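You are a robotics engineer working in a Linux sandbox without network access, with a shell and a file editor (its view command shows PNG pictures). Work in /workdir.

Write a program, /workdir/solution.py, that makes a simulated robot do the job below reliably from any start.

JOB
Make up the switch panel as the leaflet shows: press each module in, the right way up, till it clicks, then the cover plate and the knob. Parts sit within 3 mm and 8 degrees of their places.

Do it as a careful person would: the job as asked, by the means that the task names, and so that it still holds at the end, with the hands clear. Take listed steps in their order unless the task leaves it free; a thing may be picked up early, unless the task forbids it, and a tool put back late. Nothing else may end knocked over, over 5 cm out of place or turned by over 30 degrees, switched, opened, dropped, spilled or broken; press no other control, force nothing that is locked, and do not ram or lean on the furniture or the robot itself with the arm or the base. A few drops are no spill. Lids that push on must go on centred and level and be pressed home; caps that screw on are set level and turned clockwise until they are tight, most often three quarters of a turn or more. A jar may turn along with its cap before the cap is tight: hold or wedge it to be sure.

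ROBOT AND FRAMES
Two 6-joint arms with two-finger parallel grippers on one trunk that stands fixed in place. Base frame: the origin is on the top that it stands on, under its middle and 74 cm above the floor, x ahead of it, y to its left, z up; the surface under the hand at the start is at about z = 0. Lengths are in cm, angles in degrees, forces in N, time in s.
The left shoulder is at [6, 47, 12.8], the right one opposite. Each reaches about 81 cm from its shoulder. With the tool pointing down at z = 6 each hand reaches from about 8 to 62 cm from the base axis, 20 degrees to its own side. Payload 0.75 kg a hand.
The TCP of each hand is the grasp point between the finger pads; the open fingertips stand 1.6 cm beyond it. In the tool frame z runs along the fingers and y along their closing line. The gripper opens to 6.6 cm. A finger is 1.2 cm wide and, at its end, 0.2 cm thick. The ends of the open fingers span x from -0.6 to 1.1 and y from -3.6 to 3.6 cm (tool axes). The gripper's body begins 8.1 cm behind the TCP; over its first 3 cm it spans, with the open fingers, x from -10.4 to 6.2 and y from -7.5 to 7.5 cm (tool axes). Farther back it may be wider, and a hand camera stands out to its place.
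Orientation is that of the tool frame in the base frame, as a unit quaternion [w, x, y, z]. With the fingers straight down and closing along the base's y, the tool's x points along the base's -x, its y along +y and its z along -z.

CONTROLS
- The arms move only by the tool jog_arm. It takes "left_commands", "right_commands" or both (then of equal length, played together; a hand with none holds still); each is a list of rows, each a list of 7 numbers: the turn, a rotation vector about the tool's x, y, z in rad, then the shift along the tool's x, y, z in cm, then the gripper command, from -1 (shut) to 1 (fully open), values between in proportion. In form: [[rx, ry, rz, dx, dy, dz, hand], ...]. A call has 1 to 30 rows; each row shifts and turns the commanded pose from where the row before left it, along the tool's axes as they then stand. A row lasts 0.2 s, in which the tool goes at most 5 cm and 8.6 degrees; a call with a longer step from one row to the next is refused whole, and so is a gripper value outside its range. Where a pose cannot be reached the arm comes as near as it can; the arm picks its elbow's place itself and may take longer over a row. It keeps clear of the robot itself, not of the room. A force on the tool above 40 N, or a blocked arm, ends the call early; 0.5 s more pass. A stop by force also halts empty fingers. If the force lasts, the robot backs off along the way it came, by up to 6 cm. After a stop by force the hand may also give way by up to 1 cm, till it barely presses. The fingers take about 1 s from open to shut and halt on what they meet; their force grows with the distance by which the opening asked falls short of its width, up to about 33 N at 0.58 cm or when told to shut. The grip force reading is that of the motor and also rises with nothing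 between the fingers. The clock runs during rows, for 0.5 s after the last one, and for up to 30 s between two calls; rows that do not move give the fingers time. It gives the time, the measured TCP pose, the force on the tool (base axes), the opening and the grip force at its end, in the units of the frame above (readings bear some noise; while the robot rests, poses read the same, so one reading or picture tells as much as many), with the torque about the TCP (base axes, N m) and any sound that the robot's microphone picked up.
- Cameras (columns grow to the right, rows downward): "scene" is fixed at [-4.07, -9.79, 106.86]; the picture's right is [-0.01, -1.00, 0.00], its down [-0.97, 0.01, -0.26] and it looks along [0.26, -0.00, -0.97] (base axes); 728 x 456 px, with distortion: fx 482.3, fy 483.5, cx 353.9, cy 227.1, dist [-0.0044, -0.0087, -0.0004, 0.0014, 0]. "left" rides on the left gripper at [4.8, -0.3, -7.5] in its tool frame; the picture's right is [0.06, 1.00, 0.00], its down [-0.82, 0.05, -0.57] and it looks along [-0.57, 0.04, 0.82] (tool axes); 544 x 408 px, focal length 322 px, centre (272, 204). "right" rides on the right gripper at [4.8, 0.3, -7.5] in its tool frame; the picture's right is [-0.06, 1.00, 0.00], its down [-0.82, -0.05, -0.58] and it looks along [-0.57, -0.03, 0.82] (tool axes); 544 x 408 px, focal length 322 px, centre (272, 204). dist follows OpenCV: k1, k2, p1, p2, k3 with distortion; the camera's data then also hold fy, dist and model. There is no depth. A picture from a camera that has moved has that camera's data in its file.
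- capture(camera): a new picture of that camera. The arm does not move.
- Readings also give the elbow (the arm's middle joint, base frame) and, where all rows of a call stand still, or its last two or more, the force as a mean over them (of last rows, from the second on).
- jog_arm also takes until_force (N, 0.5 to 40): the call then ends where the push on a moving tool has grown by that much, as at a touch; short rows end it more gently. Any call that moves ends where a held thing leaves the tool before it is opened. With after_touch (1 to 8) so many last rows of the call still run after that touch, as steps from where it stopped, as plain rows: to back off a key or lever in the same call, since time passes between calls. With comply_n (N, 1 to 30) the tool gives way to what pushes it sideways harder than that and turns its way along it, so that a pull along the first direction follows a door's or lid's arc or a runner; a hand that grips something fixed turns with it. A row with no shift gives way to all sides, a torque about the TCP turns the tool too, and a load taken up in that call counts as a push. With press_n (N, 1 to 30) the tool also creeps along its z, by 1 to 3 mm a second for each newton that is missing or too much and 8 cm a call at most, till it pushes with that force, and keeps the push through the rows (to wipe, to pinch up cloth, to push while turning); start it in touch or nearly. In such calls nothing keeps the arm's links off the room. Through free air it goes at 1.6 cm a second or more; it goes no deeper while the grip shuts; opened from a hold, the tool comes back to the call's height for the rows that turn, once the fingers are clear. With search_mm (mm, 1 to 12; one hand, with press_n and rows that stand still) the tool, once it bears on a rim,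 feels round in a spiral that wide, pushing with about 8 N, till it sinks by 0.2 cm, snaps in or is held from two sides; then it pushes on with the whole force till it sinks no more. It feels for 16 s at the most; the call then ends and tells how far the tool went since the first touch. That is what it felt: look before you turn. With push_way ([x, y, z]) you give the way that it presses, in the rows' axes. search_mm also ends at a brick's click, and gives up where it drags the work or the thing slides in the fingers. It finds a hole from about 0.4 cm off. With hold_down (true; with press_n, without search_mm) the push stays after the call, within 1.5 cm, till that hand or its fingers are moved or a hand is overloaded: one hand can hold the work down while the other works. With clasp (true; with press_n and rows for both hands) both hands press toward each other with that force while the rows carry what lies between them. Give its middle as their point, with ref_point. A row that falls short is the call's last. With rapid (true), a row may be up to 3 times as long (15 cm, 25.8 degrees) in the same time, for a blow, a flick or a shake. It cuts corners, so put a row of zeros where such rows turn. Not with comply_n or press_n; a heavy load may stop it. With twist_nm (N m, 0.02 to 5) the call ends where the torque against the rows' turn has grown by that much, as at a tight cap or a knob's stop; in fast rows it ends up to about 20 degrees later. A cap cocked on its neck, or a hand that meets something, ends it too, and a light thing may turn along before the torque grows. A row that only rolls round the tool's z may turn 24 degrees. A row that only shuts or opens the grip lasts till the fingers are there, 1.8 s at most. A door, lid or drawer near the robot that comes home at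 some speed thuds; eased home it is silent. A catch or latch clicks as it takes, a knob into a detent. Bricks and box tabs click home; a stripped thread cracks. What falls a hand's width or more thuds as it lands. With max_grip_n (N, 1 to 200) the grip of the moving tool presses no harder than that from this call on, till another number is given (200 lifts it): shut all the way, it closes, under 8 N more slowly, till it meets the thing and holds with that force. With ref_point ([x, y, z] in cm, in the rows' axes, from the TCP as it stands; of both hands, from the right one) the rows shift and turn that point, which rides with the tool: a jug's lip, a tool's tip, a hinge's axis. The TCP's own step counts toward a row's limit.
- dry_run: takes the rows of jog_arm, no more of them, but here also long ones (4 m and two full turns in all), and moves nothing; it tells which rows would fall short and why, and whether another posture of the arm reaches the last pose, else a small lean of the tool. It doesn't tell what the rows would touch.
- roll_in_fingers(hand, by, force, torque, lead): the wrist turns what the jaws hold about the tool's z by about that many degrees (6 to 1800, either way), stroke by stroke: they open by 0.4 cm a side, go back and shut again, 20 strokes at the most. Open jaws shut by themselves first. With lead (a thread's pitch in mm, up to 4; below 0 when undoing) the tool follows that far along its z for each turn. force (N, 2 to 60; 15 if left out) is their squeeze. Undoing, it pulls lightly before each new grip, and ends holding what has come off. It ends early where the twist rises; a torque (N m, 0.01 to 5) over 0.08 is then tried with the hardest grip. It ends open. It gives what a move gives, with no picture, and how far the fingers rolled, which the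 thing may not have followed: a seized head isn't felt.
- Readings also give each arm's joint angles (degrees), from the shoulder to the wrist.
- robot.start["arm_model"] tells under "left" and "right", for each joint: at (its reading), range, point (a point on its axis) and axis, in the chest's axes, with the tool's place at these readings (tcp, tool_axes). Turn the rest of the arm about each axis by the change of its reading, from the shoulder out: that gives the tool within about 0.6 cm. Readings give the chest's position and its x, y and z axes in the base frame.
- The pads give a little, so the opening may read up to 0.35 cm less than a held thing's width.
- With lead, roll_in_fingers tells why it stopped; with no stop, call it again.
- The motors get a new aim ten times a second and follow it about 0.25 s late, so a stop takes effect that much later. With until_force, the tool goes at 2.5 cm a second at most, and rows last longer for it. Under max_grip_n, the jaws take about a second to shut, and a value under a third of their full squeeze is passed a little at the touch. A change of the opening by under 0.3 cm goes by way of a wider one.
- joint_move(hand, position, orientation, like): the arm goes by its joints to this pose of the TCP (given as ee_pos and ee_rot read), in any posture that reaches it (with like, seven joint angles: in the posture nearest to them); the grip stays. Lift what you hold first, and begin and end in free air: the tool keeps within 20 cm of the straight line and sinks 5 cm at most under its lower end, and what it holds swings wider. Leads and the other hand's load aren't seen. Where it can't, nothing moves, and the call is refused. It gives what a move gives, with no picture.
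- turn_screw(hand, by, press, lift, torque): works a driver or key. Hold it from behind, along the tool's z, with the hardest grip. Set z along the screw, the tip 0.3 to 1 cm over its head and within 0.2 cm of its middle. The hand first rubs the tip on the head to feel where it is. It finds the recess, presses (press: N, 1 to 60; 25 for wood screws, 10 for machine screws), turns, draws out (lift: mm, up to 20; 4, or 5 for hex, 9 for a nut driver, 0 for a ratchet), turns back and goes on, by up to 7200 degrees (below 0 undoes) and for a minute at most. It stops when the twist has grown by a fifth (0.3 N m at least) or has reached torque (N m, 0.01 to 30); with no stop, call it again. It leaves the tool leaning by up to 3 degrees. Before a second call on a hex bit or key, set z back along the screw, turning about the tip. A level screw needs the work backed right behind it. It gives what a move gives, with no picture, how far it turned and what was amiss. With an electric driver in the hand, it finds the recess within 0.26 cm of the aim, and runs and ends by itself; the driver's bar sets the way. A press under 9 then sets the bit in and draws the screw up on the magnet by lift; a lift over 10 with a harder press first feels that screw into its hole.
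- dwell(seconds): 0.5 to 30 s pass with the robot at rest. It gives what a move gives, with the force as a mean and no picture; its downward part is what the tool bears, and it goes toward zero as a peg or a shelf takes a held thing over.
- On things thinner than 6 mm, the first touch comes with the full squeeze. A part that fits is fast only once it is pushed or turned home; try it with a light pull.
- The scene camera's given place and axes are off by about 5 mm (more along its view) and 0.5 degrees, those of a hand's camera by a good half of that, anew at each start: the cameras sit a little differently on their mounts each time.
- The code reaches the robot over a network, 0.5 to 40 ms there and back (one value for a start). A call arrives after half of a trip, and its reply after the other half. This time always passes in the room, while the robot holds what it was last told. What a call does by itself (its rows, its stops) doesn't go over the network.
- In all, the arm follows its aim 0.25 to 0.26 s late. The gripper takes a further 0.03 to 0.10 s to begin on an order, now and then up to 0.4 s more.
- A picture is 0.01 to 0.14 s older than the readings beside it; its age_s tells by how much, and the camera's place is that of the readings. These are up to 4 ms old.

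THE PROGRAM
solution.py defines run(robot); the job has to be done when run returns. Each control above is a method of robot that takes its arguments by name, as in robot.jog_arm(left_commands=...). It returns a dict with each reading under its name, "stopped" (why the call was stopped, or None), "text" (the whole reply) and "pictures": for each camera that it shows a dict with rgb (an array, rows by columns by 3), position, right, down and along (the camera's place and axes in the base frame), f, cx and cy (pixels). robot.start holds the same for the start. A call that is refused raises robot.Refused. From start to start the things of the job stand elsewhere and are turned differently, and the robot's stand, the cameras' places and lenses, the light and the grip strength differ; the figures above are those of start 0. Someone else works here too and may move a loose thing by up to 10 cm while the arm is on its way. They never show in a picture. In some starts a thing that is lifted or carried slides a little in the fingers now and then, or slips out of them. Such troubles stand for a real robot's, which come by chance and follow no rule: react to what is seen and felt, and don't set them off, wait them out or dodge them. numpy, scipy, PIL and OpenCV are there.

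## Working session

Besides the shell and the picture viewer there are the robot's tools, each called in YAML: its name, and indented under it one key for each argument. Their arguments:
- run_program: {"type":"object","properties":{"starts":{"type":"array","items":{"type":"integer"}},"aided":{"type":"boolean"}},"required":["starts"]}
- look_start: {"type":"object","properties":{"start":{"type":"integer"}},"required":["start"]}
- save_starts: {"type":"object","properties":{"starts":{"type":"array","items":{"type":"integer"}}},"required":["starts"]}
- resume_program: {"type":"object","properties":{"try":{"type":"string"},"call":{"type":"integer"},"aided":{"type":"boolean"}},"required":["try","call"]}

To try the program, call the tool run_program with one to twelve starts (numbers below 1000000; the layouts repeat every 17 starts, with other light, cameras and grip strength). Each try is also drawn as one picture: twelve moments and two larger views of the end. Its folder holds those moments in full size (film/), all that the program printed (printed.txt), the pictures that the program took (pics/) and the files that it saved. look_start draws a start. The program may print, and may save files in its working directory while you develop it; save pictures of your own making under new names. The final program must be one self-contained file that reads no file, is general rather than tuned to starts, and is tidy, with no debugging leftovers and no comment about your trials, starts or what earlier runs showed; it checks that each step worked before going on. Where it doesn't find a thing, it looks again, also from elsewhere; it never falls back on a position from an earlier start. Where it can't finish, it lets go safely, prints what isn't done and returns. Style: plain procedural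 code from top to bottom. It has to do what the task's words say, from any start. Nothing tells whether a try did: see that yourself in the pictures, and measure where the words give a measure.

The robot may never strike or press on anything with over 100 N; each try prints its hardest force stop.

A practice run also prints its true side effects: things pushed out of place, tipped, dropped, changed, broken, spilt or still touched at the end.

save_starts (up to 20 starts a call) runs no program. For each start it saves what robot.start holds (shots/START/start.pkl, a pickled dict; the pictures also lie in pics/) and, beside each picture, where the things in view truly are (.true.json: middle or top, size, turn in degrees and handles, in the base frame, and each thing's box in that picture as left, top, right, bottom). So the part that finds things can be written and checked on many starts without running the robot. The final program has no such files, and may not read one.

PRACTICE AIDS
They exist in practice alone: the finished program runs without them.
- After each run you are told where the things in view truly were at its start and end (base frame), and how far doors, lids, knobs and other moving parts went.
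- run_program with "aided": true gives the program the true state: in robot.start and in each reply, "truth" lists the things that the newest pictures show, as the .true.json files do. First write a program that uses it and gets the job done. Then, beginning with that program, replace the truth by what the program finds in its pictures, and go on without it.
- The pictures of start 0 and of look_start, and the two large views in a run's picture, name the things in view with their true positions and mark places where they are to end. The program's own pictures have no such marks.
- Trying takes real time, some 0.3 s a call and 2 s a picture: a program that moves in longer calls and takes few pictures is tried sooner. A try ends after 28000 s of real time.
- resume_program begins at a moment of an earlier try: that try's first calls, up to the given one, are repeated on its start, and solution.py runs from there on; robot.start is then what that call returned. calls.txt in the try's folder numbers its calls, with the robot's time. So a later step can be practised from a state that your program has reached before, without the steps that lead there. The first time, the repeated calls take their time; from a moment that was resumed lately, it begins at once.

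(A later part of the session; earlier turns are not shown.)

View /workdir/runs/002_start16/pics/000_scene.png

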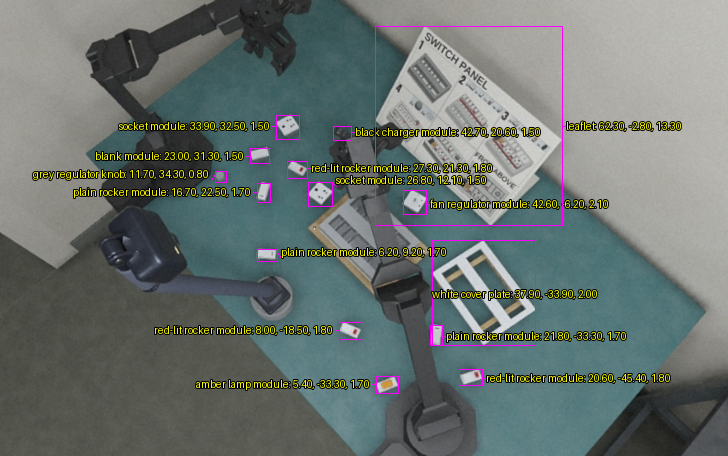

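View /workdir/runs/002_start16/pics/000_right.png

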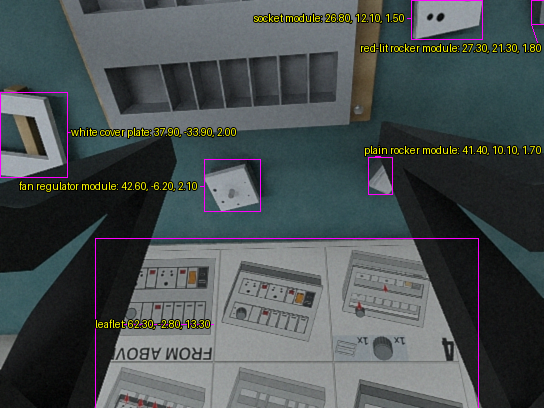

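```bash
cd /workdir; python3 -c "
import cv2, numpy as np
im=cv2.imread('shots/5/pics/000_scene.png')
cv2.imwrite('v/z5.png',cv2.resize(im[130:430,150:550],None,fx=3.6,fy=3.6,interpolation=cv2.INTER_CUBIC))
"; cat shots/*/pics/*.true.json | python3 -c "
import sys,re,json
s=sys.stdin.read()
dec=json.JSONDecoder(); i=0; seen={}
while i<len(s):
    o,j=dec.raw_decode(s,i); i=j
    for t in o['things']:
        seen.setdefault(t['name'],t)
for t in seen.values(): print(t)
"
```

```text
{'name': 'plain rocker module', 'centre': [12.8, 6.0, 1.7], 'size': [2.2, 4.5, 3.5], 'yaw': -96.0, 'tilt': 0, 'foot_top_z': [0.0, 3.5]}
{'name': 'red-lit rocker module', 'centre': [15.8, -27.8, 1.8], 'size': [2.2, 4.5, 3.6], 'yaw': -141.0, 'tilt': 0, 'foot_top_z': [0.0, 3.6]}
{'name': 'blank module', 'centre': [0.8, 13.6, 1.5], 'size': [2.2, 4.5, 3.0], 'yaw': 61.0, 'tilt': 0, 'foot_top_z': [0.0, 3.1]}
{'name': 'fan regulator module', 'centre': [41.1, 9.9, 2.1], 'size': [4.4, 4.5, 4.1], 'yaw': 144.0, 'tilt': 0, 'foot_top_z': [0.0, 4.2], 'box': [0, 46, 23, 109]}
{'name': 'black charger module', 'centre': [37.9, 19.7, 1.5], 'size': [2.2, 4.5, 3.0], 'yaw': -89.0, 'tilt': 0, 'foot_top_z': [0.0, 3.1], 'box': [62, 7, 115, 72]}
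{'name': 'amber lamp module', 'centre': [9.8, -35.3, 1.7], 'size': [2.2, 4.5, 3.4], 'yaw': -10.0, 'tilt': 0, 'foot_top_z': [0.0, 3.5]}
{'name': 'socket module', 'centre': [30.5, 13.8, 1.5], 'size': [4.4, 4.5, 3.0], 'yaw': -171.0, 'tilt': 0, 'foot_top_z': [0.0, 3.1]}
{'name': 'grey regulator knob', 'centre': [7.8, 22.0, 0.8], 'size': [2.4, 2.4, 1.6], 'yaw': -98.0, 'tilt': 0, 'foot_top_z': [0.0, 1.6]}
{'name': 'white cover plate', 'centre': [36.8, -27.3, 2.0], 'size': [20.8, 15.6, 0.8], 'yaw': -92.0, 'tilt': 0, 'foot_top_z': [1.6, 2.4]}
{'name': 'beech plate rest', 'centre': [36.8, -27.3, 0.8], 'size': [15.2, 16.0, 1.6], 'yaw': -92.0, 'tilt': 0, 'foot_top_z': [0.0, 1.6]}
{'name': 'leaflet', 'centre': [60.5, -3.1, 13.3], 'size': [42.0, 19.3, 26.5], 'yaw': -86.0, 'tilt': 0, 'foot_top_z': [0.0, 26.5], 'box': [0, 172, 212, 408]}
```

View /workdir/v/z5.png

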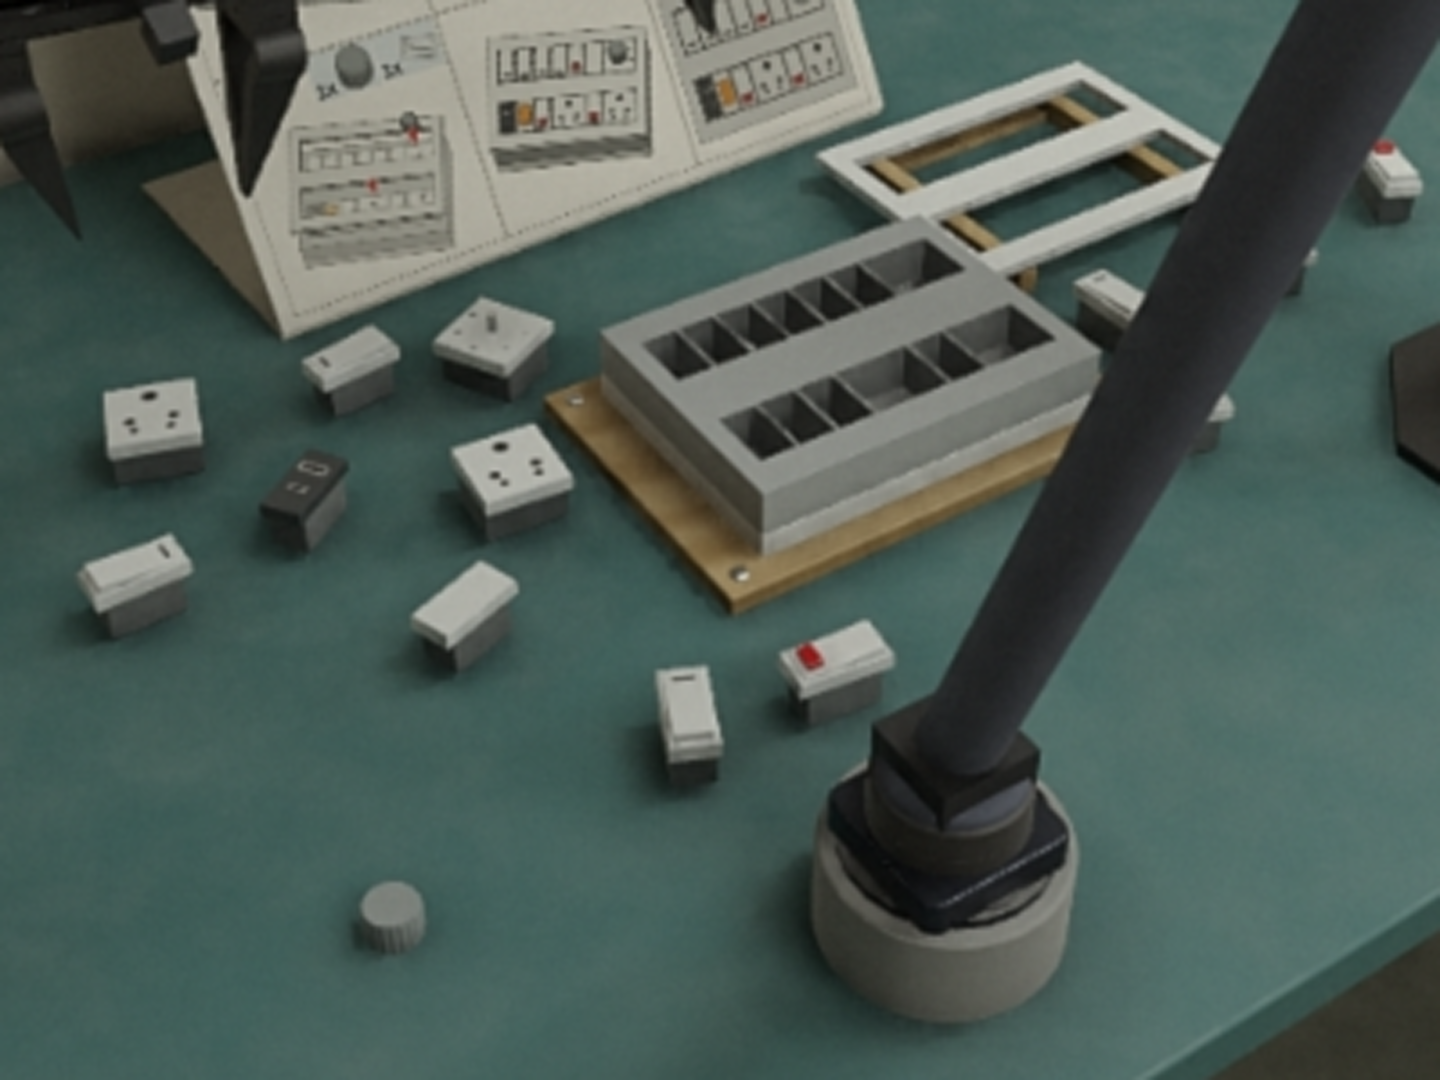

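```bash
cd /workdir; cat > solution.py <<'EOF'
import numpy as np, pickle, time, os
from scipy.spatial.transform import Rotation as Rot
LOG=[]
def rec(tag,r):
    LOG.append((tag,r)); pickle.dump(LOG,open('log.pkl','wb')); return r
def quat(R):
    q=Rot.from_matrix(R).as_quat(); return [float(q[3]),float(q[0]),float(q[1]),float(q[2])]
def tool(az,pitch=0):
    R0=np.array([[-1,0,0],[0,1,0],[0,0,-1.]])
    return Rot.from_euler('z',az,degrees=True).as_matrix()@R0@Rot.from_euler('y',pitch,degrees=True).as_matrix()
def run(robot):
    print(os.getcwd(), os.cpu_count())
    rec('start',robot.start)
    def jm(h,p,R):
        t=time.time()
        try:
            r=rec('jm',robot.joint_move(hand=h,position=list(map(float,p)),orientation=quat(R)))
            print('JM',h,p,round(time.time()-t,2),list(r['pictures'].keys())); print(r['text'])
        except robot.Refused as e: print('refused',e)
    def cap(c):
        t=time.time(); r=rec('cap',robot.capture(camera=c)); print('CAP',c,round(time.time()-t,2),list(r.keys())); return r
    t=time.time()
    r=rec('jog',robot.jog_arm(right_commands=[[0,0,0,0,0,-1,1]])); print(time.time()-t,r['text'],list(r['pictures'].keys()),r.keys())
    r=robot.dry_run(right_commands=[[0,0,0,0,90,0,1]]); print(r)
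    jm('right',[27,-12,18],tool(60,20)); r=cap('right'); print(r['text'])
    jm('right',[27,-5,14],tool(90,30)); cap('right')
    jm('right',[27,-5,9],tool(90,0)); cap('right'); cap('scene')
    jm('right',[27,-5,14],tool(0,0)); cap('right')
    jm('right',[40,-10,16],tool(0,-20)); cap('right')
    jm('right',[46,-11,12],tool(0,-20)); cap('right')
    jm('right',[49,-12,10],tool(0,-25)); cap('right')
    jm('right',[36,-27,14],tool(0,0)); cap('right')
    jm('right',[36,-27,10],tool(90,0)); cap('right')
    jm('right',[10,-30,10],tool(90,0)); cap('right')
    jm('left',[38,20,9],tool(0,0)); cap('left')
    jm('left',[41,11,8],tool(-40,0)); cap('left')
    jm('left',[24,24,8],tool(-60,0)); cap('left')
    jm('left',[8,22,6],tool(-90,0)); cap('left')
    jm('left',[2,15,8],tool(-90,0)); cap('left')
EOF
```

```text
(no output)
```

run_program:
  starts: [0]
  aided: true

```text
start 0: the program ran to its end; ended at 22 s after 33 calls; force stops 0; side effects: none; picture: runs/003_start0/film.png
truly, at the start (base frame, cm): plain rocker module middle [12.8, 6.0, 1.7], turned -96.0 degrees; plain rocker module middle [5.5, -19.1, 1.7], turned -83.0 degrees; plain rocker module middle [24.2, 26.2, 1.7], turned -166.0 degrees; plain rocker module middle [30.8, 24.4, 1.7], turned 125.0 degrees; red-lit rocker module middle [15.8, -27.8, 1.8], turned -141.0 degrees; blank module middle [0.8, 13.6, 1.5], turned 61.0 degrees; fan regulator module middle [41.1, 9.9, 2.1], turned 144.0 degrees; black charger module middle [37.9, 19.7, 1.5], turned -89.0 degrees; amber lamp module middle [9.8, -35.3, 1.7], turned -10.0 degrees; red-lit rocker module middle [21.4, 14.8, 1.8], turned 73.0 degrees; socket module middle [30.5, 13.8, 1.5], turned -171.0 degrees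; red-lit rocker module middle [25.0, -41.9, 1.8], turned -85.0 degrees; socket module middle [37.9, 27.9, 1.5], turned 76.0 degrees; grey regulator knob middle [7.8, 22.0, 0.8], turned -98.0 degrees; white cover plate middle [36.8, -27.3, 2.0], turned -92.0 degrees; beech plate rest middle [36.8, -27.3, 0.8], turned -92.0 degrees
truly, at the end (base frame, cm): plain rocker module middle [12.8, 6.0, 1.7], turned -96.0 degrees; plain rocker module middle [5.5, -19.1, 1.7], turned -83.0 degrees; plain rocker module middle [24.2, 26.2, 1.7], turned -166.0 degrees; plain rocker module middle [30.8, 24.4, 1.7], turned 125.0 degrees; red-lit rocker module middle [15.8, -27.8, 1.8], turned -141.0 degrees; blank module middle [0.8, 13.6, 1.5], turned 61.0 degrees; fan regulator module middle [41.1, 9.9, 2.1], turned 144.0 degrees; black charger module middle [37.9, 19.7, 1.5], turned -89.0 degrees; amber lamp module middle [9.8, -35.3, 1.7], turned -10.0 degrees; red-lit rocker module middle [21.4, 14.8, 1.8], turned 73.0 degrees; socket module middle [30.5, 13.8, 1.5], turned -171.0 degrees; red-lit rocker module middle [25.0, -41.9, 1.8], turned -85.0 degrees; socket module middle [37.9, 27.9, 1.5], turned 76.0 degrees; grey regulator knob middle [7.8, 22.0, 0.8], turned -98.0 degrees; white cover plate middle [36.8, -27.3, 2.0], turned -92.0 degrees; beech plate rest middle [36.8, -27.3, 0.8], turned -92.0 degrees
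6.2, -30.0, 0.0, 143.6, 0.1, 67.1, -13.9]
right_elbow: [3.7, -56.6, 41.79]
chest position: [-0.01, 0.02, 12.82]
chest axes: [[1.0, 0.0, 0.0], [0.0, 1.0, 0.0], [0.0, 0.0, 1.0]]
CAP left 0.6 ['stopped', 'text', 'taken', 'truth', 'pictures']
JM left [24, 24, 8] 0.65 []
time_s: 19.4
left_ee_pos: [24.09, 24.18, 7.44]
left_ee_rot: [-0.011, 0.495, 0.869, 0.004]
left_force: [2.9, -3.4, -0.5]
left_moment: [0.08, 0.01, 0.04]
left_width: 6.59
left_grip_force: 0.1
left_joint angles: [51.6, -3.6, 0.0, 125.2, 0.0, 59.8, -7.8]
left_elbow: [8.49, 43.81, 43.12]
right_ee_pos: [10.12, -30.09, 9.78]
right_ee_rot: [0.005, 0.708, -0.707, 0.003]
right_force: [1.5, 2.7, 0.3]
right_moment: [0.06, -0.03, 0.06]
right_width: 6.59
right_grip_force: 0.0
right_joint angles: [76.2, -30.1, 0.0, 143.6, 0.1, 67.1, -13.9]
right_elbow: [3.71, -56.6, 41.7]
chest position: [-0.01, 0.02, 12.82]
chest axes: [[1.0, 0.0, 0.0], [0.0, 1.0, 0.0], [0.0, 0.0, 1.0]]
CAP left 0.36 ['stopped', 'text', 'taken', 'truth', 'pictures']
JM left [8, 22, 6] 0.54 []
time_s: 20.8
left_ee_pos: [8.13, 22.22, 5.56]
left_ee_rot: [-0.009, 0.707, 0.707, 0.007]
left_force: [0.9, -3.9, -1.3]
left_moment: [0.1, 0.01, -0.11]
left_width: 6.59
left_grip_force: 0.0
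left_joint angles: [85.1, -8.9, 0.0, 135.4, 0.0, 54.9, -5.0]
left_elbow: [6.11, 45.81, 43.39]
right_ee_pos: [10.11, -30.11, 9.77]
right_ee_rot: [0.005, 0.708, -0.707, 0.003]
right_force: [1.7, 2.9, 0.5]
right_moment: [0.04, -0.01, 0.07]
right_width: 6.59
right_grip_force: 0.0
right_joint angles: [76.3, -30.1, 0.0, 143.7, 0.1, 67.1, -13.9]
right_elbow: [3.71, -56.6, 41.7]
chest position: [-0.01, 0.02, 12.82]
chest axes: [[1.0, 0.0, 0.0], [0.0, 1.0, 0.0], [0.0, 0.0, 1.0]]
CAP left 0.31 ['stopped', 'text', 'taken', 'truth', 'pictures']
JM left [2, 15, 8] 0.41 []
time_s: 21.9
left_ee_pos: [2.22, 15.65, 7.45]
left_ee_rot: [-0.007, 0.707, 0.707, 0.009]
left_force: [0.9, 4.3, -0.2]
left_moment: [-0.03, 0.0, -0.1]
left_width: 6.59
left_grip_force: 0.0
left_joint angles: [96.8, 0.6, 0.0, 120.2, 0.0, 60.6, 6.7]
left_elbow: [5.29, 40.81, 42.7]
right_ee_pos: [10.1, -30.12, 9.76]
right_ee_rot: [0.005, 0.708, -0.707, 0.003]
right_force: [2.1, 2.4, -0.9]
right_moment: [0.02, 0.01, 0.07]
right_width: 6.59
right_grip_force: 0.0
right_joint angles: [76.3, -30.1, 0.0, 143.7, 0.1, 67.1, -13.9]
right_elbow: [3.71, -56.6, 41.7]
chest position: [-0.01, 0.02, 12.82]
chest axes: [[1.0, 0.0, 0.0], [0.0, 1.0, 0.0], [0.0, 0.0, 1.0]]
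CAP left 0.3 ['stopped', 'text', 'taken', 'truth', 'pictures']
```

```bash
cd /workdir; ls -R runs/003_start0 | head -70; head -c 5000 runs/003_start0/printed.txt; cat runs/003_start0/calls.txt | head -20
```

```text
runs/003_start0:
calls.txt
film
film.png
log.pkl
pics
printed.txt
solution.py

runs/003_start0/film:
00_0s.png
01_0s.png
02_6s.png
03_6s.png
04_6s.png
05_6s.png
06_12s.png
07_12s.png
08_18s.png
09_18s.png
10_22s.png
11_22s.png

runs/003_start0/pics:
000_left.json
000_left.png
000_right.json
000_right.png
000_scene.json
000_scene.png
004_right.json
004_right.png
006_right.json
006_right.png
009_right.json
009_right.png
010_scene.json
010_scene.png
012_right.json
012_right.png
014_right.json
014_right.png
016_right.json
016_right.png
018_right.json
018_right.png
021_right.json
021_right.png
023_right.json
023_right.png
025_right.json
025_right.png
027_left.json
027_left.png
030_left.json
030_left.png
032_left.json
032_left.png
034_left.json
034_left.png
036_left.json
036_left.png
/workdir/runs/003_start0 2
0.37003612518310547 time_s: 0.7
left_ee_pos: [36.81, 34.11, 23.56]
left_ee_rot: [-0.009, 0.002, 1.0, 0.004]
left_force: [-0.2, 0.4, 0.7]
left_moment: [0.02, 0.01, 0.03]
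left_width: 6.59
left_grip_force: 0.0
left_joint angles: [22.8, -4.1, 0.0, 93.4, -0.1, 91.9, 22.6]
left_elbow: [9.5, 45.5, 43.21]
right_ee_pos: [39.34, -46.98, 23.5]
right_ee_rot: [-0.015, 0.001, 1.0, -0.001]
right_force: [-3.9, 0.3, -2.4]
right_moment: [0.06, -0.09, -0.02]
right_width: 6.59
right_grip_force: 0.0
right_joint angles: [0.1, -3.8, 0.0, 93.2, -0.1, 92.4, 0.1]
right_elbow: [9.9, -47.0, 43.1]
right joints allow a turn about the tool's z of: [170.0, -170.0]
chest position: [-0.01, 0.02, 12.82]
chest axes: [[1.0, 0.0, 0.0], [0.0, 1.0, 0.0], [0.0, 0.0, 1.0]] [] dict_keys(['stopped', 'text', 'time_s', 'left_ee_pos', 'left_ee_rot', 'left_force', 'left_moment', 'left_width', 'left_grip_force', 'left_joint angles', 'left_elbow', 'right_ee_pos', 'right_ee_rot', 'right_force', 'right_moment', 'right_width', 'right_grip_force', 'right_joint angles', 'right_elbow', "right joints allow a turn about the tool's z of", 'chest position', 'chest axes', 'truth', 'pictures'])
{'stopped': None, 'text': 'right hand would fall short: row 1 (row 1: the arm is stretched; short by 50.7 cm and 0.0 degrees; no clear posture reaches the last pose from here)', 'right hand would fall short': 'row 1 (row 1: the arm is stretched; short by 50.7 cm and 0.0 degrees; no clear posture reaches the last pose from here)', 'truth': [{'name': 'plain rocker module', 'centre': [12.8, 6.0, 1.7], 'size': [2.2, 4.5, 3.5], 'yaw': -96.0, 'tilt': 0, 'foot_top_z': [0.0, 3.5]}, {'name': 'plain rocker module', 'centre': [5.5, -19.1, 1.7], 'size': [2.2, 4.5, 3.5], 'yaw': -83.0, 'tilt': 0, 'foot_top_z': [0.0, 3.5]}, {'name': 'plain rocker module', 'centre': [24.2, 26.2, 1.7], 'size': [2.2, 4.5, 3.5], 'yaw': -166.0, 'tilt': 0, 'foot_top_z': [0.0, 3.5]}, {'name': 'plain rocker module', 'centre': [30.8, 24.4, 1.7], 'size':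 [2.2, 4.5, 3.5], 'yaw': 125.0, 'tilt': 0, 'foot_top_z': [0.0, 3.5]}, {'name': 'red-lit rocker module', 'centre': [15.8, -27.8, 1.8], 'size': [2.2, 4.5, 3.6], 'yaw': -141.0, 'tilt': 0, 'foot_top_z': [0.0, 3.6]}, {'name': 'blank module', 'centre': [0.8, 13.6, 1.5], 'size': [2.2, 4.5, 3.0], 'yaw': 61.0, 'tilt': 0, 'foot_top_z': [0.0, 3.1]}, {'name': 'fan regulator module', 'centre': [41.1, 9.9, 2.1], 'size': [4.4, 4.5, 4.1], 'yaw': 144.0, 'tilt': 0, 'foot_top_z': [0.0, 4.2]}, {'name': 'black charger module', 'centre': [37.9, 19.7, 1.5], 'size': [2.2, 4.5, 3.0], 'yaw': -89.0, 'tilt': 0, 'foot_top_z': [0.0, 3.1]}, {'name': 'amber lamp module', 'centre': [9.8, -35.3, 1.7], 'size': [2.2, 4.5, 3.4], 'yaw': -10.0, 'tilt': 0, 'foot_top_z': [0.0, 3.5]}, {'name': 'red-lit rocker module', 'centre': [21.4, 14.8, 1.8], 'size': [2.2, 4.5, 3.6], 'yaw': 73.0, 'tilt': 0, 'foot_top_z': [0.0, 3.6]}, {'name': 'socket module', 'centre': [30.5, 13.8, 1.5], 'size': [4.4, 4.5, 3.0], 'yaw': -171.0, 'tilt': 0, 'foot_top_z': [0.0, 3.1]}, {'name': 'red-lit rocker module', 'centre': [25.0, -41.9, 1.8], 'size': [2.2, 4.5, 3.6], 'yaw': -85.0, 'tilt': 0, 'foot_top_z': [0.0, 3.6]}, {'name': 'socket module', 'centre': [37.9, 27.9, 1.5], 'size': [4.4, 4.5, 3.0], 'yaw': 76.0, 'tilt': 0, 'foot_top_z': [0.0, 3.1]}, {'name': 'grey regulator knob', 'centre': [7.8, 22.0, 0.8], 'size': [2.4, 2.4, 1.6], 'yaw': -98.0, 'tilt': 0, 'foot_top_z': [0.0, 1.6]}, {'name': 'white cover plate', 'centre': [36.8, -27.3, 2.0], 'size': [20.8, 15.6, 0.8], 'yaw': -92.0, 'tilt': 0, 'foot_top_z': [1.6, 2.4]}, {'name': 'beech plate rest', 'centre': [36.8, -27.3, 0.8], 'size': [15.2, 16.0, 1.6], 'yaw': -92.0, 'tilt': 0, 'foot_top_z': [0.0, 1.6]}], 'pictures': {}}
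JM right [27, -12, 18] 0.79 []
time_s: 2.6
left_ee_pos: [36.8, 34.12, 23.56]
left_ee_rot: [-0.009, 0.001, 1.0, 0.004]
left_force: [0.3, -0.8, 1.0]
left_moment: [0.02, 0.03, 0.02]
left_width: 6.59
left_grip_force: 0.0
left_joint angles: [22.8, -4.1, 0.0, 93.4, -0.1, 91.9, 22.6]
left_elbow: [9.5, 45.5, 43.21]
right_ee_pos: [26.95, -12.28, 17.25]
right_ee_rot: [-0.16, -0.489, 0.853, -0.091]
right_force: [-3.4, -6.1, -1.4]
right_moment: [0.04, -0.07, -0.05]
right_width: 6.59
right_grip_force: 0.0
right_joint angles: [59.0, 24.5, 0.0, 68.9, -0.3, 107.8, -0.8]
right_elbow: [15.21, -31.68, 37.62]
chest position: [-0.01, 0.02, 12.82]
chest axes: [[1.0, 0.0, 0.0], [0.0, 1.0, 0.0], [0.0, 0.0, 1.0]]
CAP right 0.41 ['stopped', 'text', 'taken', 'truth', 'pictures']
taken
JM right [27, -5, 14] 0.56 []
time_s: 4.0
left_ee_pos: [36.81, 34.12, 23.56]
left_ee_rot: [-0.009, 0.001, 1.0, 0.004]
left_force: [-0.9, -0.9, -0.1]
left_moment: [0.04, 0.0, 0.03]
left_width: 6.59
left_grip_force: 0.0
left_joint angles: [22.8, -4.1, 0.0, 93.4, -0.1, 91.9, 22.6]
left_elbow: [9.5, 45.5, 43.21]
right_ee_pos: [26.93, -5.21, 13.14]
right_ee_rot: [-0.195, -0.679, 0.683, -0.185]
right_force: [-3.3, -11.5, -2.6]
right_moment: [0.06, 0.0, -0.01]
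right_width: 6.59
right_grip_force: 0.1
r1 0.7 s jog_arm
2 0.8 s dry_run
3 2.6 s joint_move
4 2.6 s capture
5 4.0 s joint_move
6 4.0 s capture
7 5.6 s joint_move
8 5.6 s capture
9 5.7 s capture
10 7.5 s joint_move
11 7.5 s capture
12 8.6 s joint_move
13 8.6 s capture
14 9.5 s joint_move
15 9.5 s capture
16 10.4 s joint_move
17 10.4 s capture
18 11.7 s joint_move
19 11.7 s capture
20 13.6 s joint_move
```

View /workdir/runs/003_start0/film.png

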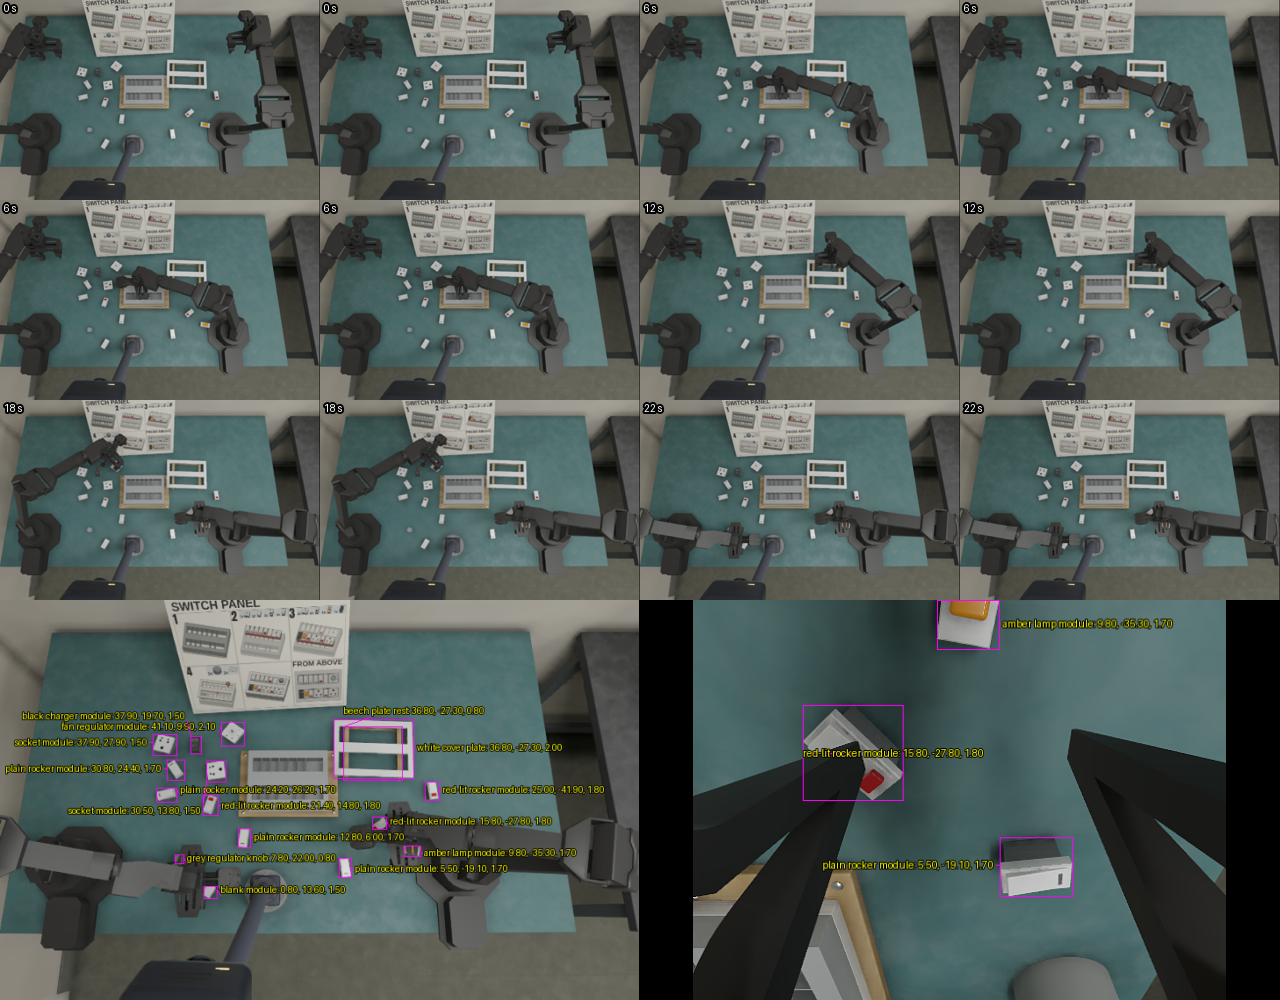

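```bash
cd /workdir; cat > mos.py <<'EOF'
import sys, cv2, numpy as np
def mosaic(ims,cols,scale=1,out=None,labels=None):
    ims=[cv2.imread(i) if isinstance(i,str) else i for i in ims]
    if scale!=1: ims=[cv2.resize(i,None,fx=scale,fy=scale,interpolation=cv2.INTER_CUBIC if scale>1 else cv2.INTER_AREA) for i in ims]
    h=max(i.shape[0] for i in ims); w=max(i.shape[1] for i in ims)
    rows=(len(ims)+cols-1)//cols
    M=np.zeros((rows*h,cols*w,3),np.uint8)
    for k,i in enumerate(ims):
        r,c=divmod(k,cols); M[r*h:r*h+i.shape[0],c*w:c*w+i.shape[1]]=i
        if labels: cv2.putText(M,str(labels[k]),(c*w+2,r*h+12),cv2.FONT_HERSHEY_SIMPLEX,0.4,(0,255,255),1)
    if out: cv2.imwrite(out,M)
    return M
if __name__=='__main__':
    import os
    mosaic(sys.argv[4:],int(sys.argv[2]),float(sys.argv[3]),sys.argv[1],[os.path.basename(x) for x in sys.argv[4:]])
EOF
P=runs/003_start0/pics
python3 mos.py v/a.png 2 1.4 $P/004_right.png $P/006_right.png $P/009_right.png $P/012_right.png
python3 mos.py v/b.png 2 1.4 $P/016_right.png $P/018_right.png $P/021_right.png $P/023_right.png
python3 mos.py v/c.png 2 1.4 $P/027_left.png $P/030_left.png $P/032_left.png $P/034_left.png
```

```text
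(no output)
```

View /workdir/v/a.png

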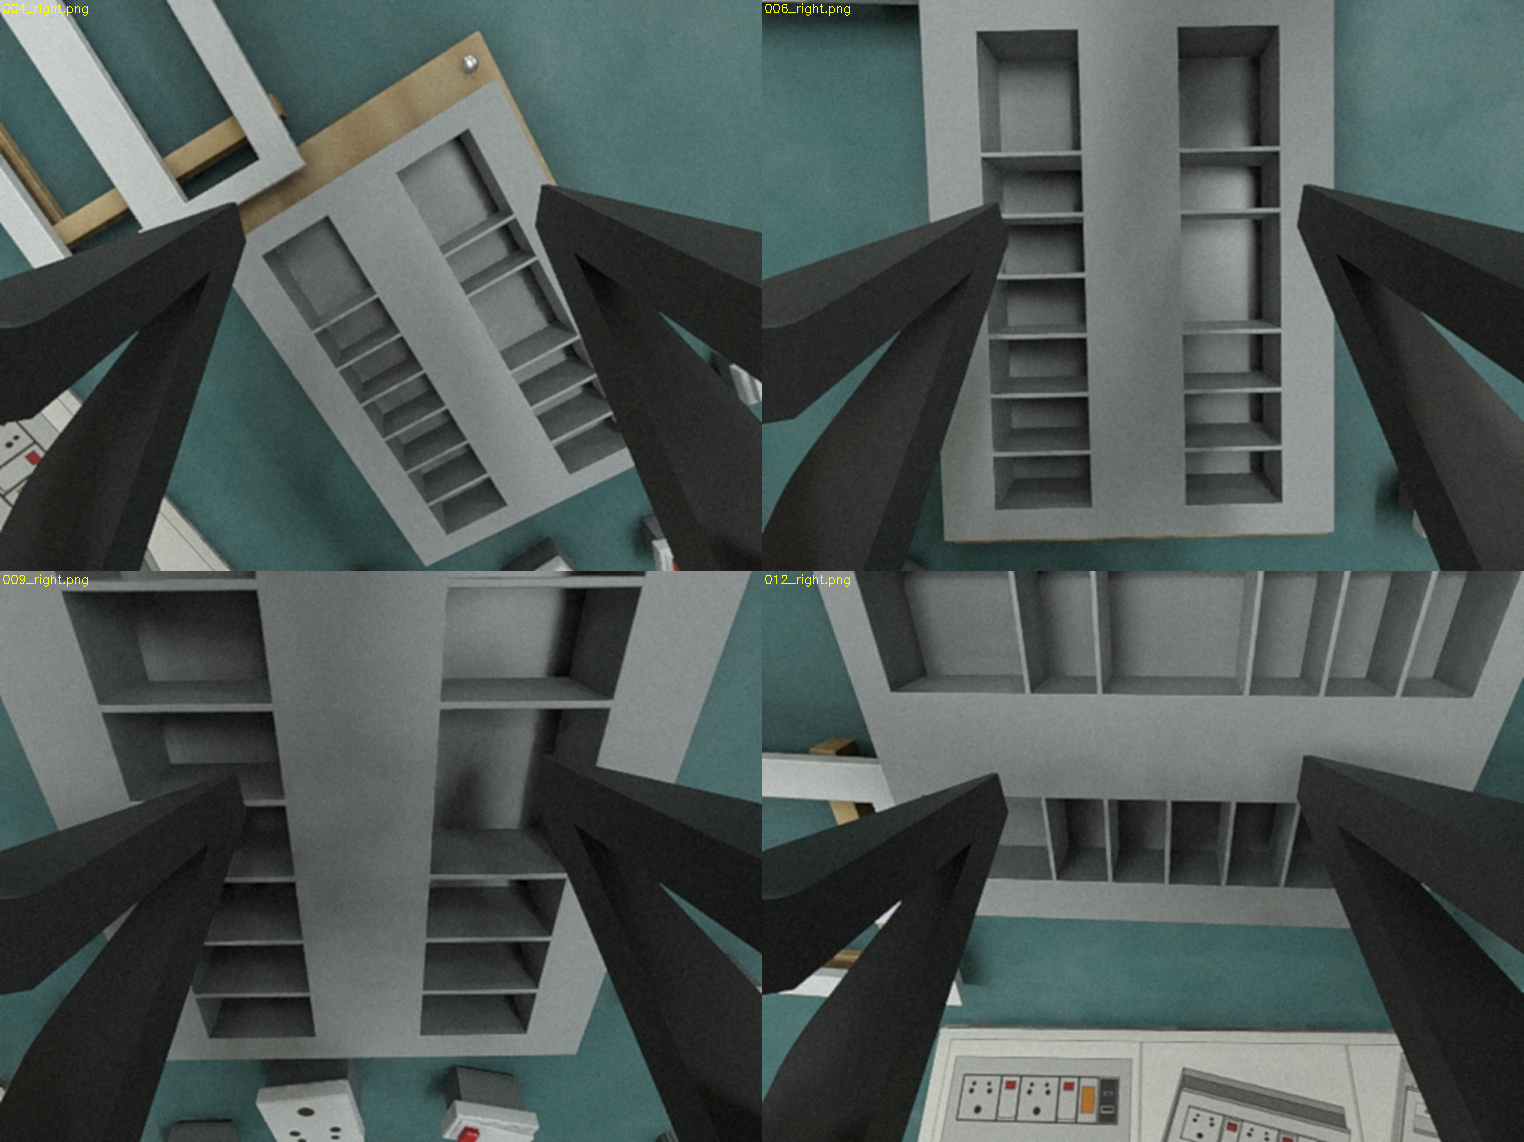

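View /workdir/v/b.png

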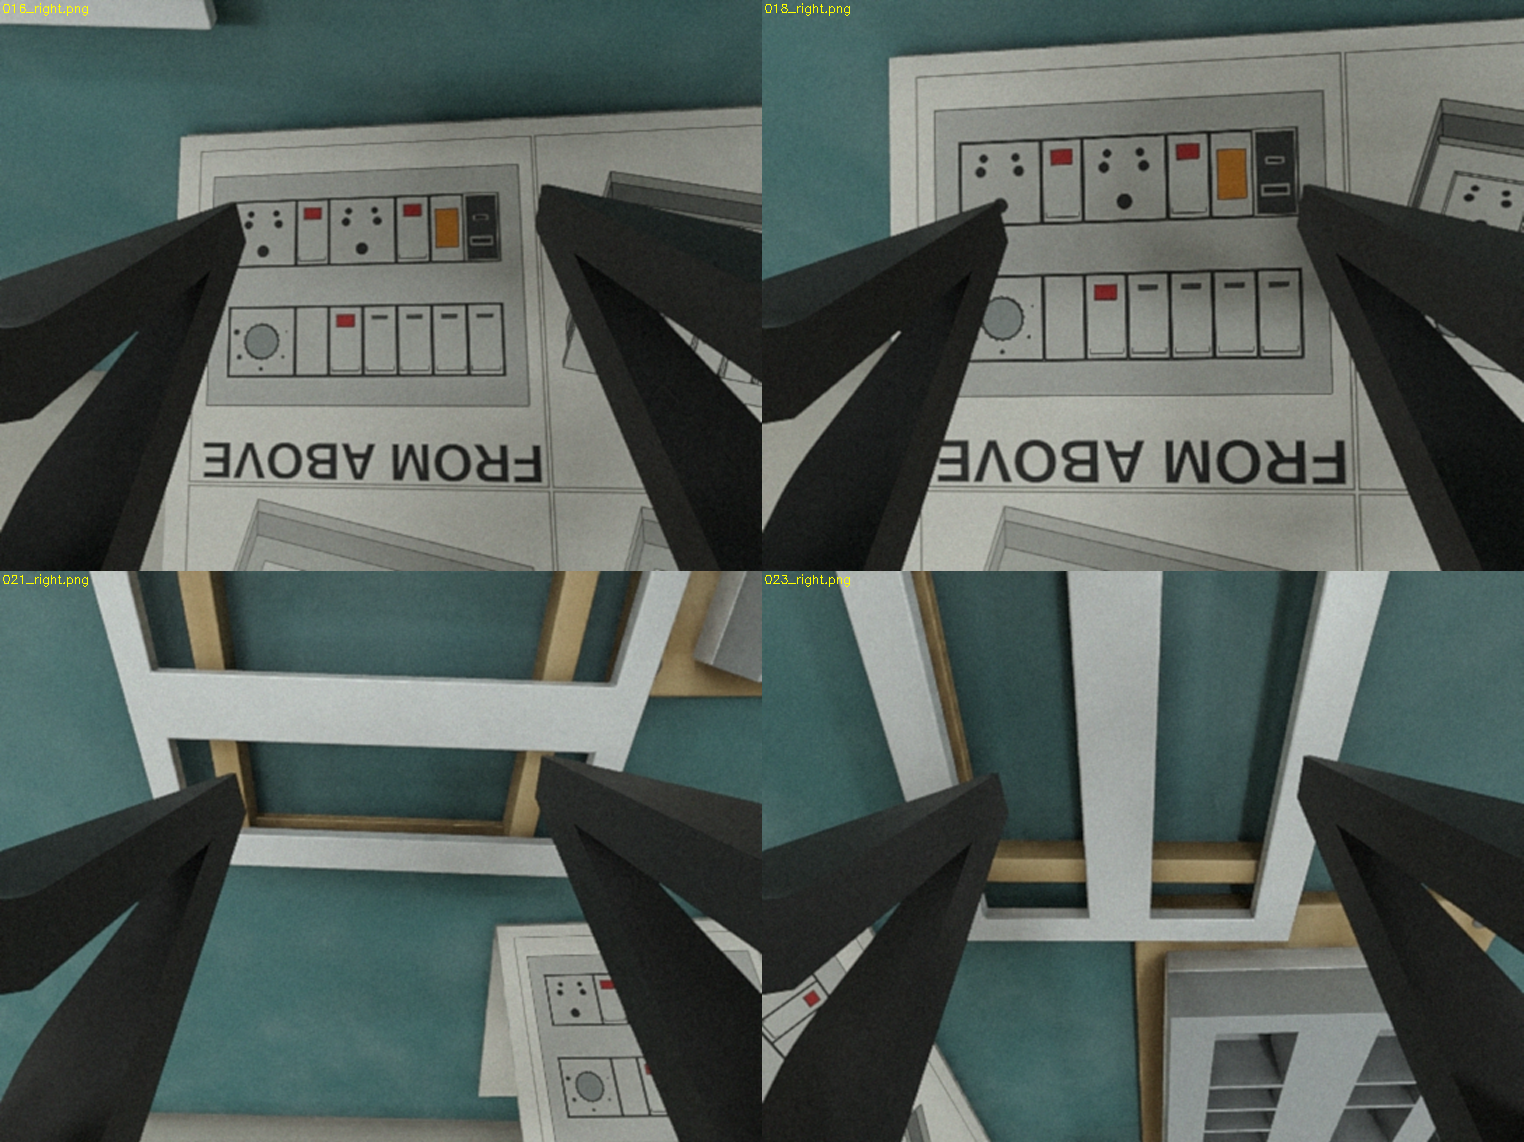

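View /workdir/v/c.png

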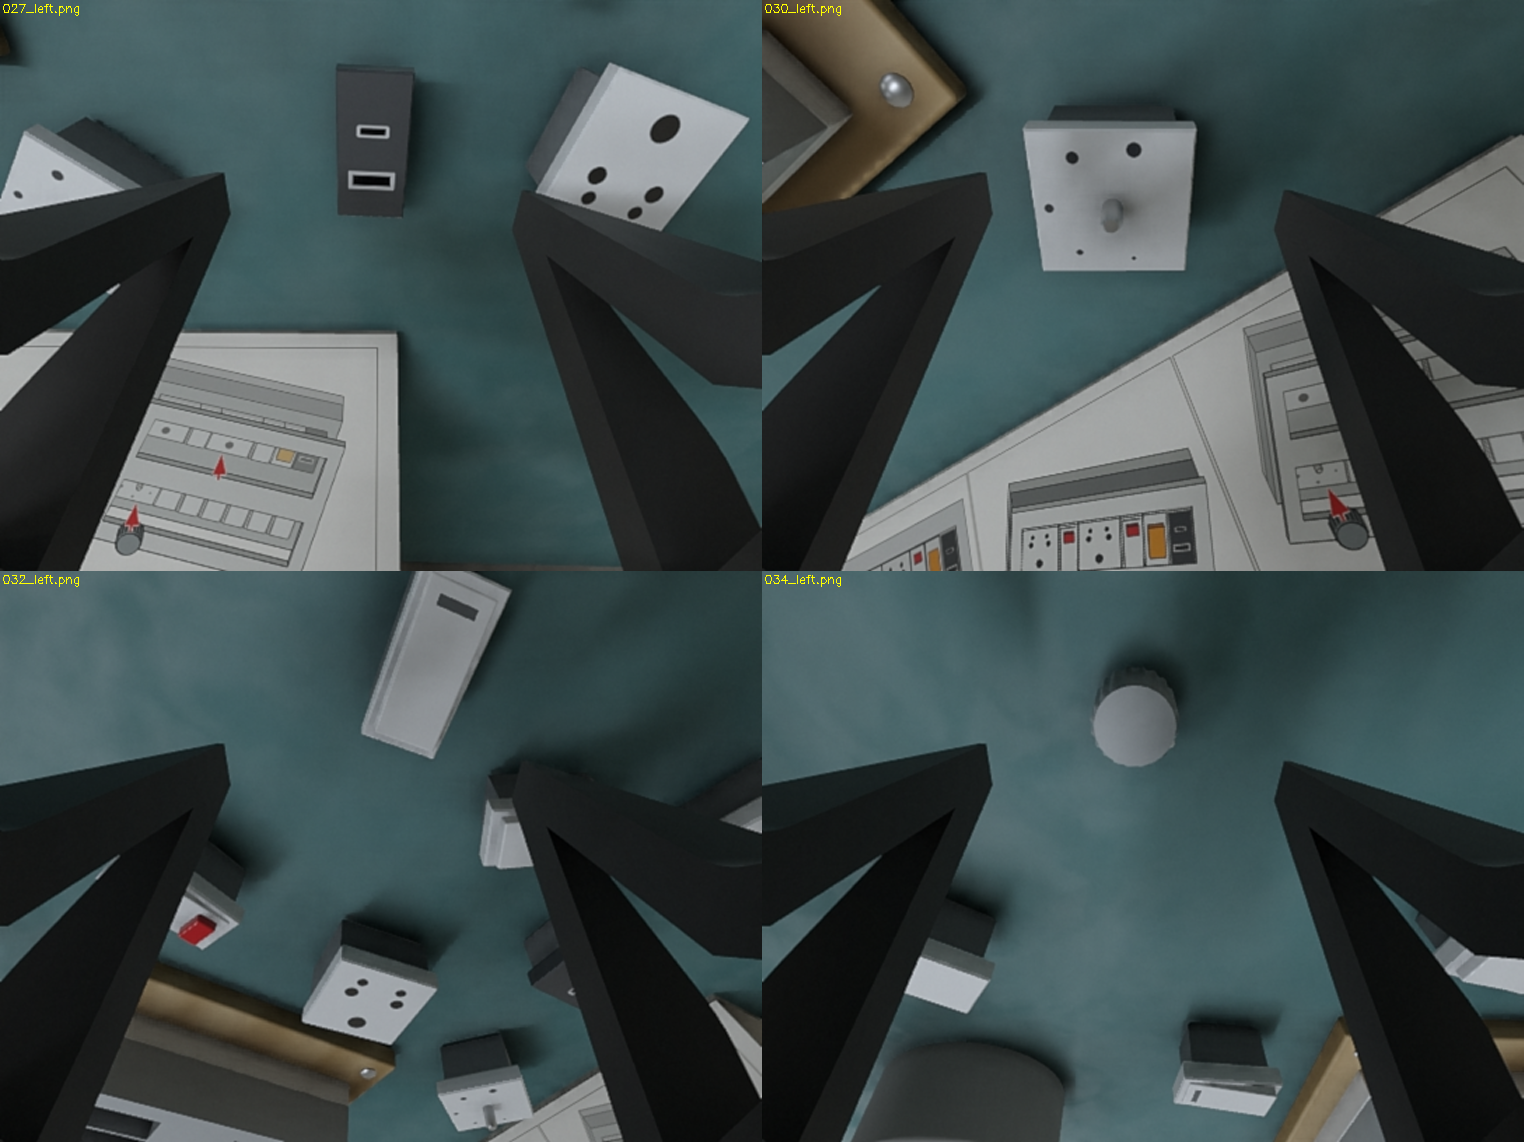

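```bash
cd /workdir; cat > solution.py <<'EOF'
import numpy as np, pickle, time, os
from scipy.spatial.transform import Rotation as Rot
LOG=[]
def rec(tag,r):
    LOG.append((tag,r)); return r
def quat(R):
    q=Rot.from_matrix(R).as_quat(); return [float(q[3]),float(q[0]),float(q[1]),float(q[2])]
def tool(az,pitch=0,roll=0):
    R0=np.array([[-1,0,0],[0,1,0],[0,0,-1.]])
    return Rot.from_euler('z',az,degrees=True).as_matrix()@R0@Rot.from_euler('y',pitch,degrees=True).as_matrix()@Rot.from_euler('x',roll,degrees=True).as_matrix()
def run(robot):
    rec('start',robot.start)
    def jm(h,p,R):
        try:
            r=robot.joint_move(hand=h,position=list(map(float,p)),orientation=quat(R)); r['cmd']=(p,R); rec('jm',r); return True
        except robot.Refused as e: print('refused',p,e); return False
    def cap(c): return rec('cap',robot.capture(camera=c))
    rng=np.random.default_rng(1)
    for h,s in (('right',1),('left',-1)):
        jm(h,[27,-12*s,18],tool(60*s,20))
        for k in range(30):
            az=s*rng.uniform(-100,170); pitch=rng.uniform(-5,25); z=rng.uniform(8.5,18)
            R=tool(az,pitch,rng.uniform(-10,10))
            look=np.array([27,-4,4.3])+[rng.uniform(-3,3),rng.uniform(-4,4),0]
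            d=R@np.array([-0.5,0,0.86]); c=look-d*(z+7.5-4.3)/-d[2]
            p=c-R@np.array([4.8,0,-7.5])
            if p[2]<9: p[2]=9
            if p[0]<17: continue
            if jm(h,p,R): cap(h)
        jm(h,[30,-40*s,22],tool(0,0))
    cap('scene')
    pickle.dump(LOG,open('log.pkl','wb'))
EOF
```

```text
(no output)
```

run_program:
  starts: [0]

```text
start 0: the program ran to its end; ended at 113 s after 117 calls; force stops 3, the hardest at 53 N; side effects: none; picture: runs/004_start0/film.png
truly, at the start (base frame, cm): plain rocker module middle [12.8, 6.0, 1.7], turned -96.0 degrees; plain rocker module middle [5.5, -19.1, 1.7], turned -83.0 degrees; plain rocker module middle [24.2, 26.2, 1.7], turned -166.0 degrees; plain rocker module middle [30.8, 24.4, 1.7], turned 125.0 degrees; red-lit rocker module middle [15.8, -27.8, 1.8], turned -141.0 degrees; blank module middle [0.8, 13.6, 1.5], turned 61.0 degrees; fan regulator module middle [41.1, 9.9, 2.1], turned 144.0 degrees; black charger module middle [37.9, 19.7, 1.5], turned -89.0 degrees; amber lamp module middle [9.8, -35.3, 1.7], turned -10.0 degrees; red-lit rocker module middle [21.4, 14.8, 1.8], turned 73.0 degrees; socket module middle [30.5, 13.8, 1.5], turned -171.0 degrees; red-lit rocker module middle [25.0, -41.9, 1.8], turned -85.0 degrees; socket module middle [37.9, 27.9, 1.5], turned 76.0 degrees; grey regulator knob middle [7.8, 22.0, 0.8], turned -98.0 degrees; white cover plate middle [36.8, -27.3, 2.0], turned -92.0 degrees; beech plate rest middle [36.8, -27.3, 0.8], turned -92.0 degrees
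truly, at the end (base frame, cm): plain rocker module middle [12.8, 6.0, 1.7], turned -96.0 degrees; plain rocker module middle [5.5, -19.1, 1.7], turned -83.0 degrees; plain rocker module middle [24.2, 26.2, 1.7], turned -166.0 degrees; plain rocker module middle [30.8, 24.4, 1.7], turned 125.0 degrees; red-lit rocker module middle [15.8, -27.8, 1.8], turned -141.0 degrees; blank module middle [0.8, 13.6, 1.5], turned 61.0 degrees; fan regulator module middle [41.1, 9.9, 2.1], turned 144.0 degrees; black charger module middle [37.9, 19.7, 1.5], turned -89.0 degrees; amber lamp module middle [9.8, -35.3, 1.7], turned -10.0 degrees; red-lit rocker module middle [21.4, 14.8, 1.8], turned 73.0 degrees; socket module middle [30.5, 13.8, 1.5], turned -171.0 degrees; red-lit rocker module middle [25.0, -41.9, 1.8], turned -85.0 degrees; socket module middle [37.9, 27.9, 1.5], turned 76.0 degrees; grey regulator knob middle [7.8, 22.0, 0.8], turned -98.0 degrees; white cover plate middle [36.8, -27.3, 2.0], turned -92.0 degrees; beech plate rest middle [36.8, -27.3, 0.8], turned -92.0 degrees
refused [34.61456342 -2.35138973 16.34052211] it found no way there; nothing moved
refused [27.14316514 -7.56892831 13.70812598] it found no way there; nothing moved
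refused [31.44214676 -8.18290247 13.78117132] it found no way there; nothing moved
refused [21.13875727 -9.71094936 15.72747875] it found no way there; nothing moved
refused [23.27465379 -7.2816978   9.        ] it found no way there; nothing moved
refused [24.77348144 -6.17829228 10.55679848] it found no way there; nothing moved
refused [ 30.23479338 -12.00035004  10.86907963] it found no way there; nothing moved
refused [17.78775499 -9.26089387 14.95765683] it found no way there; nothing moved
```

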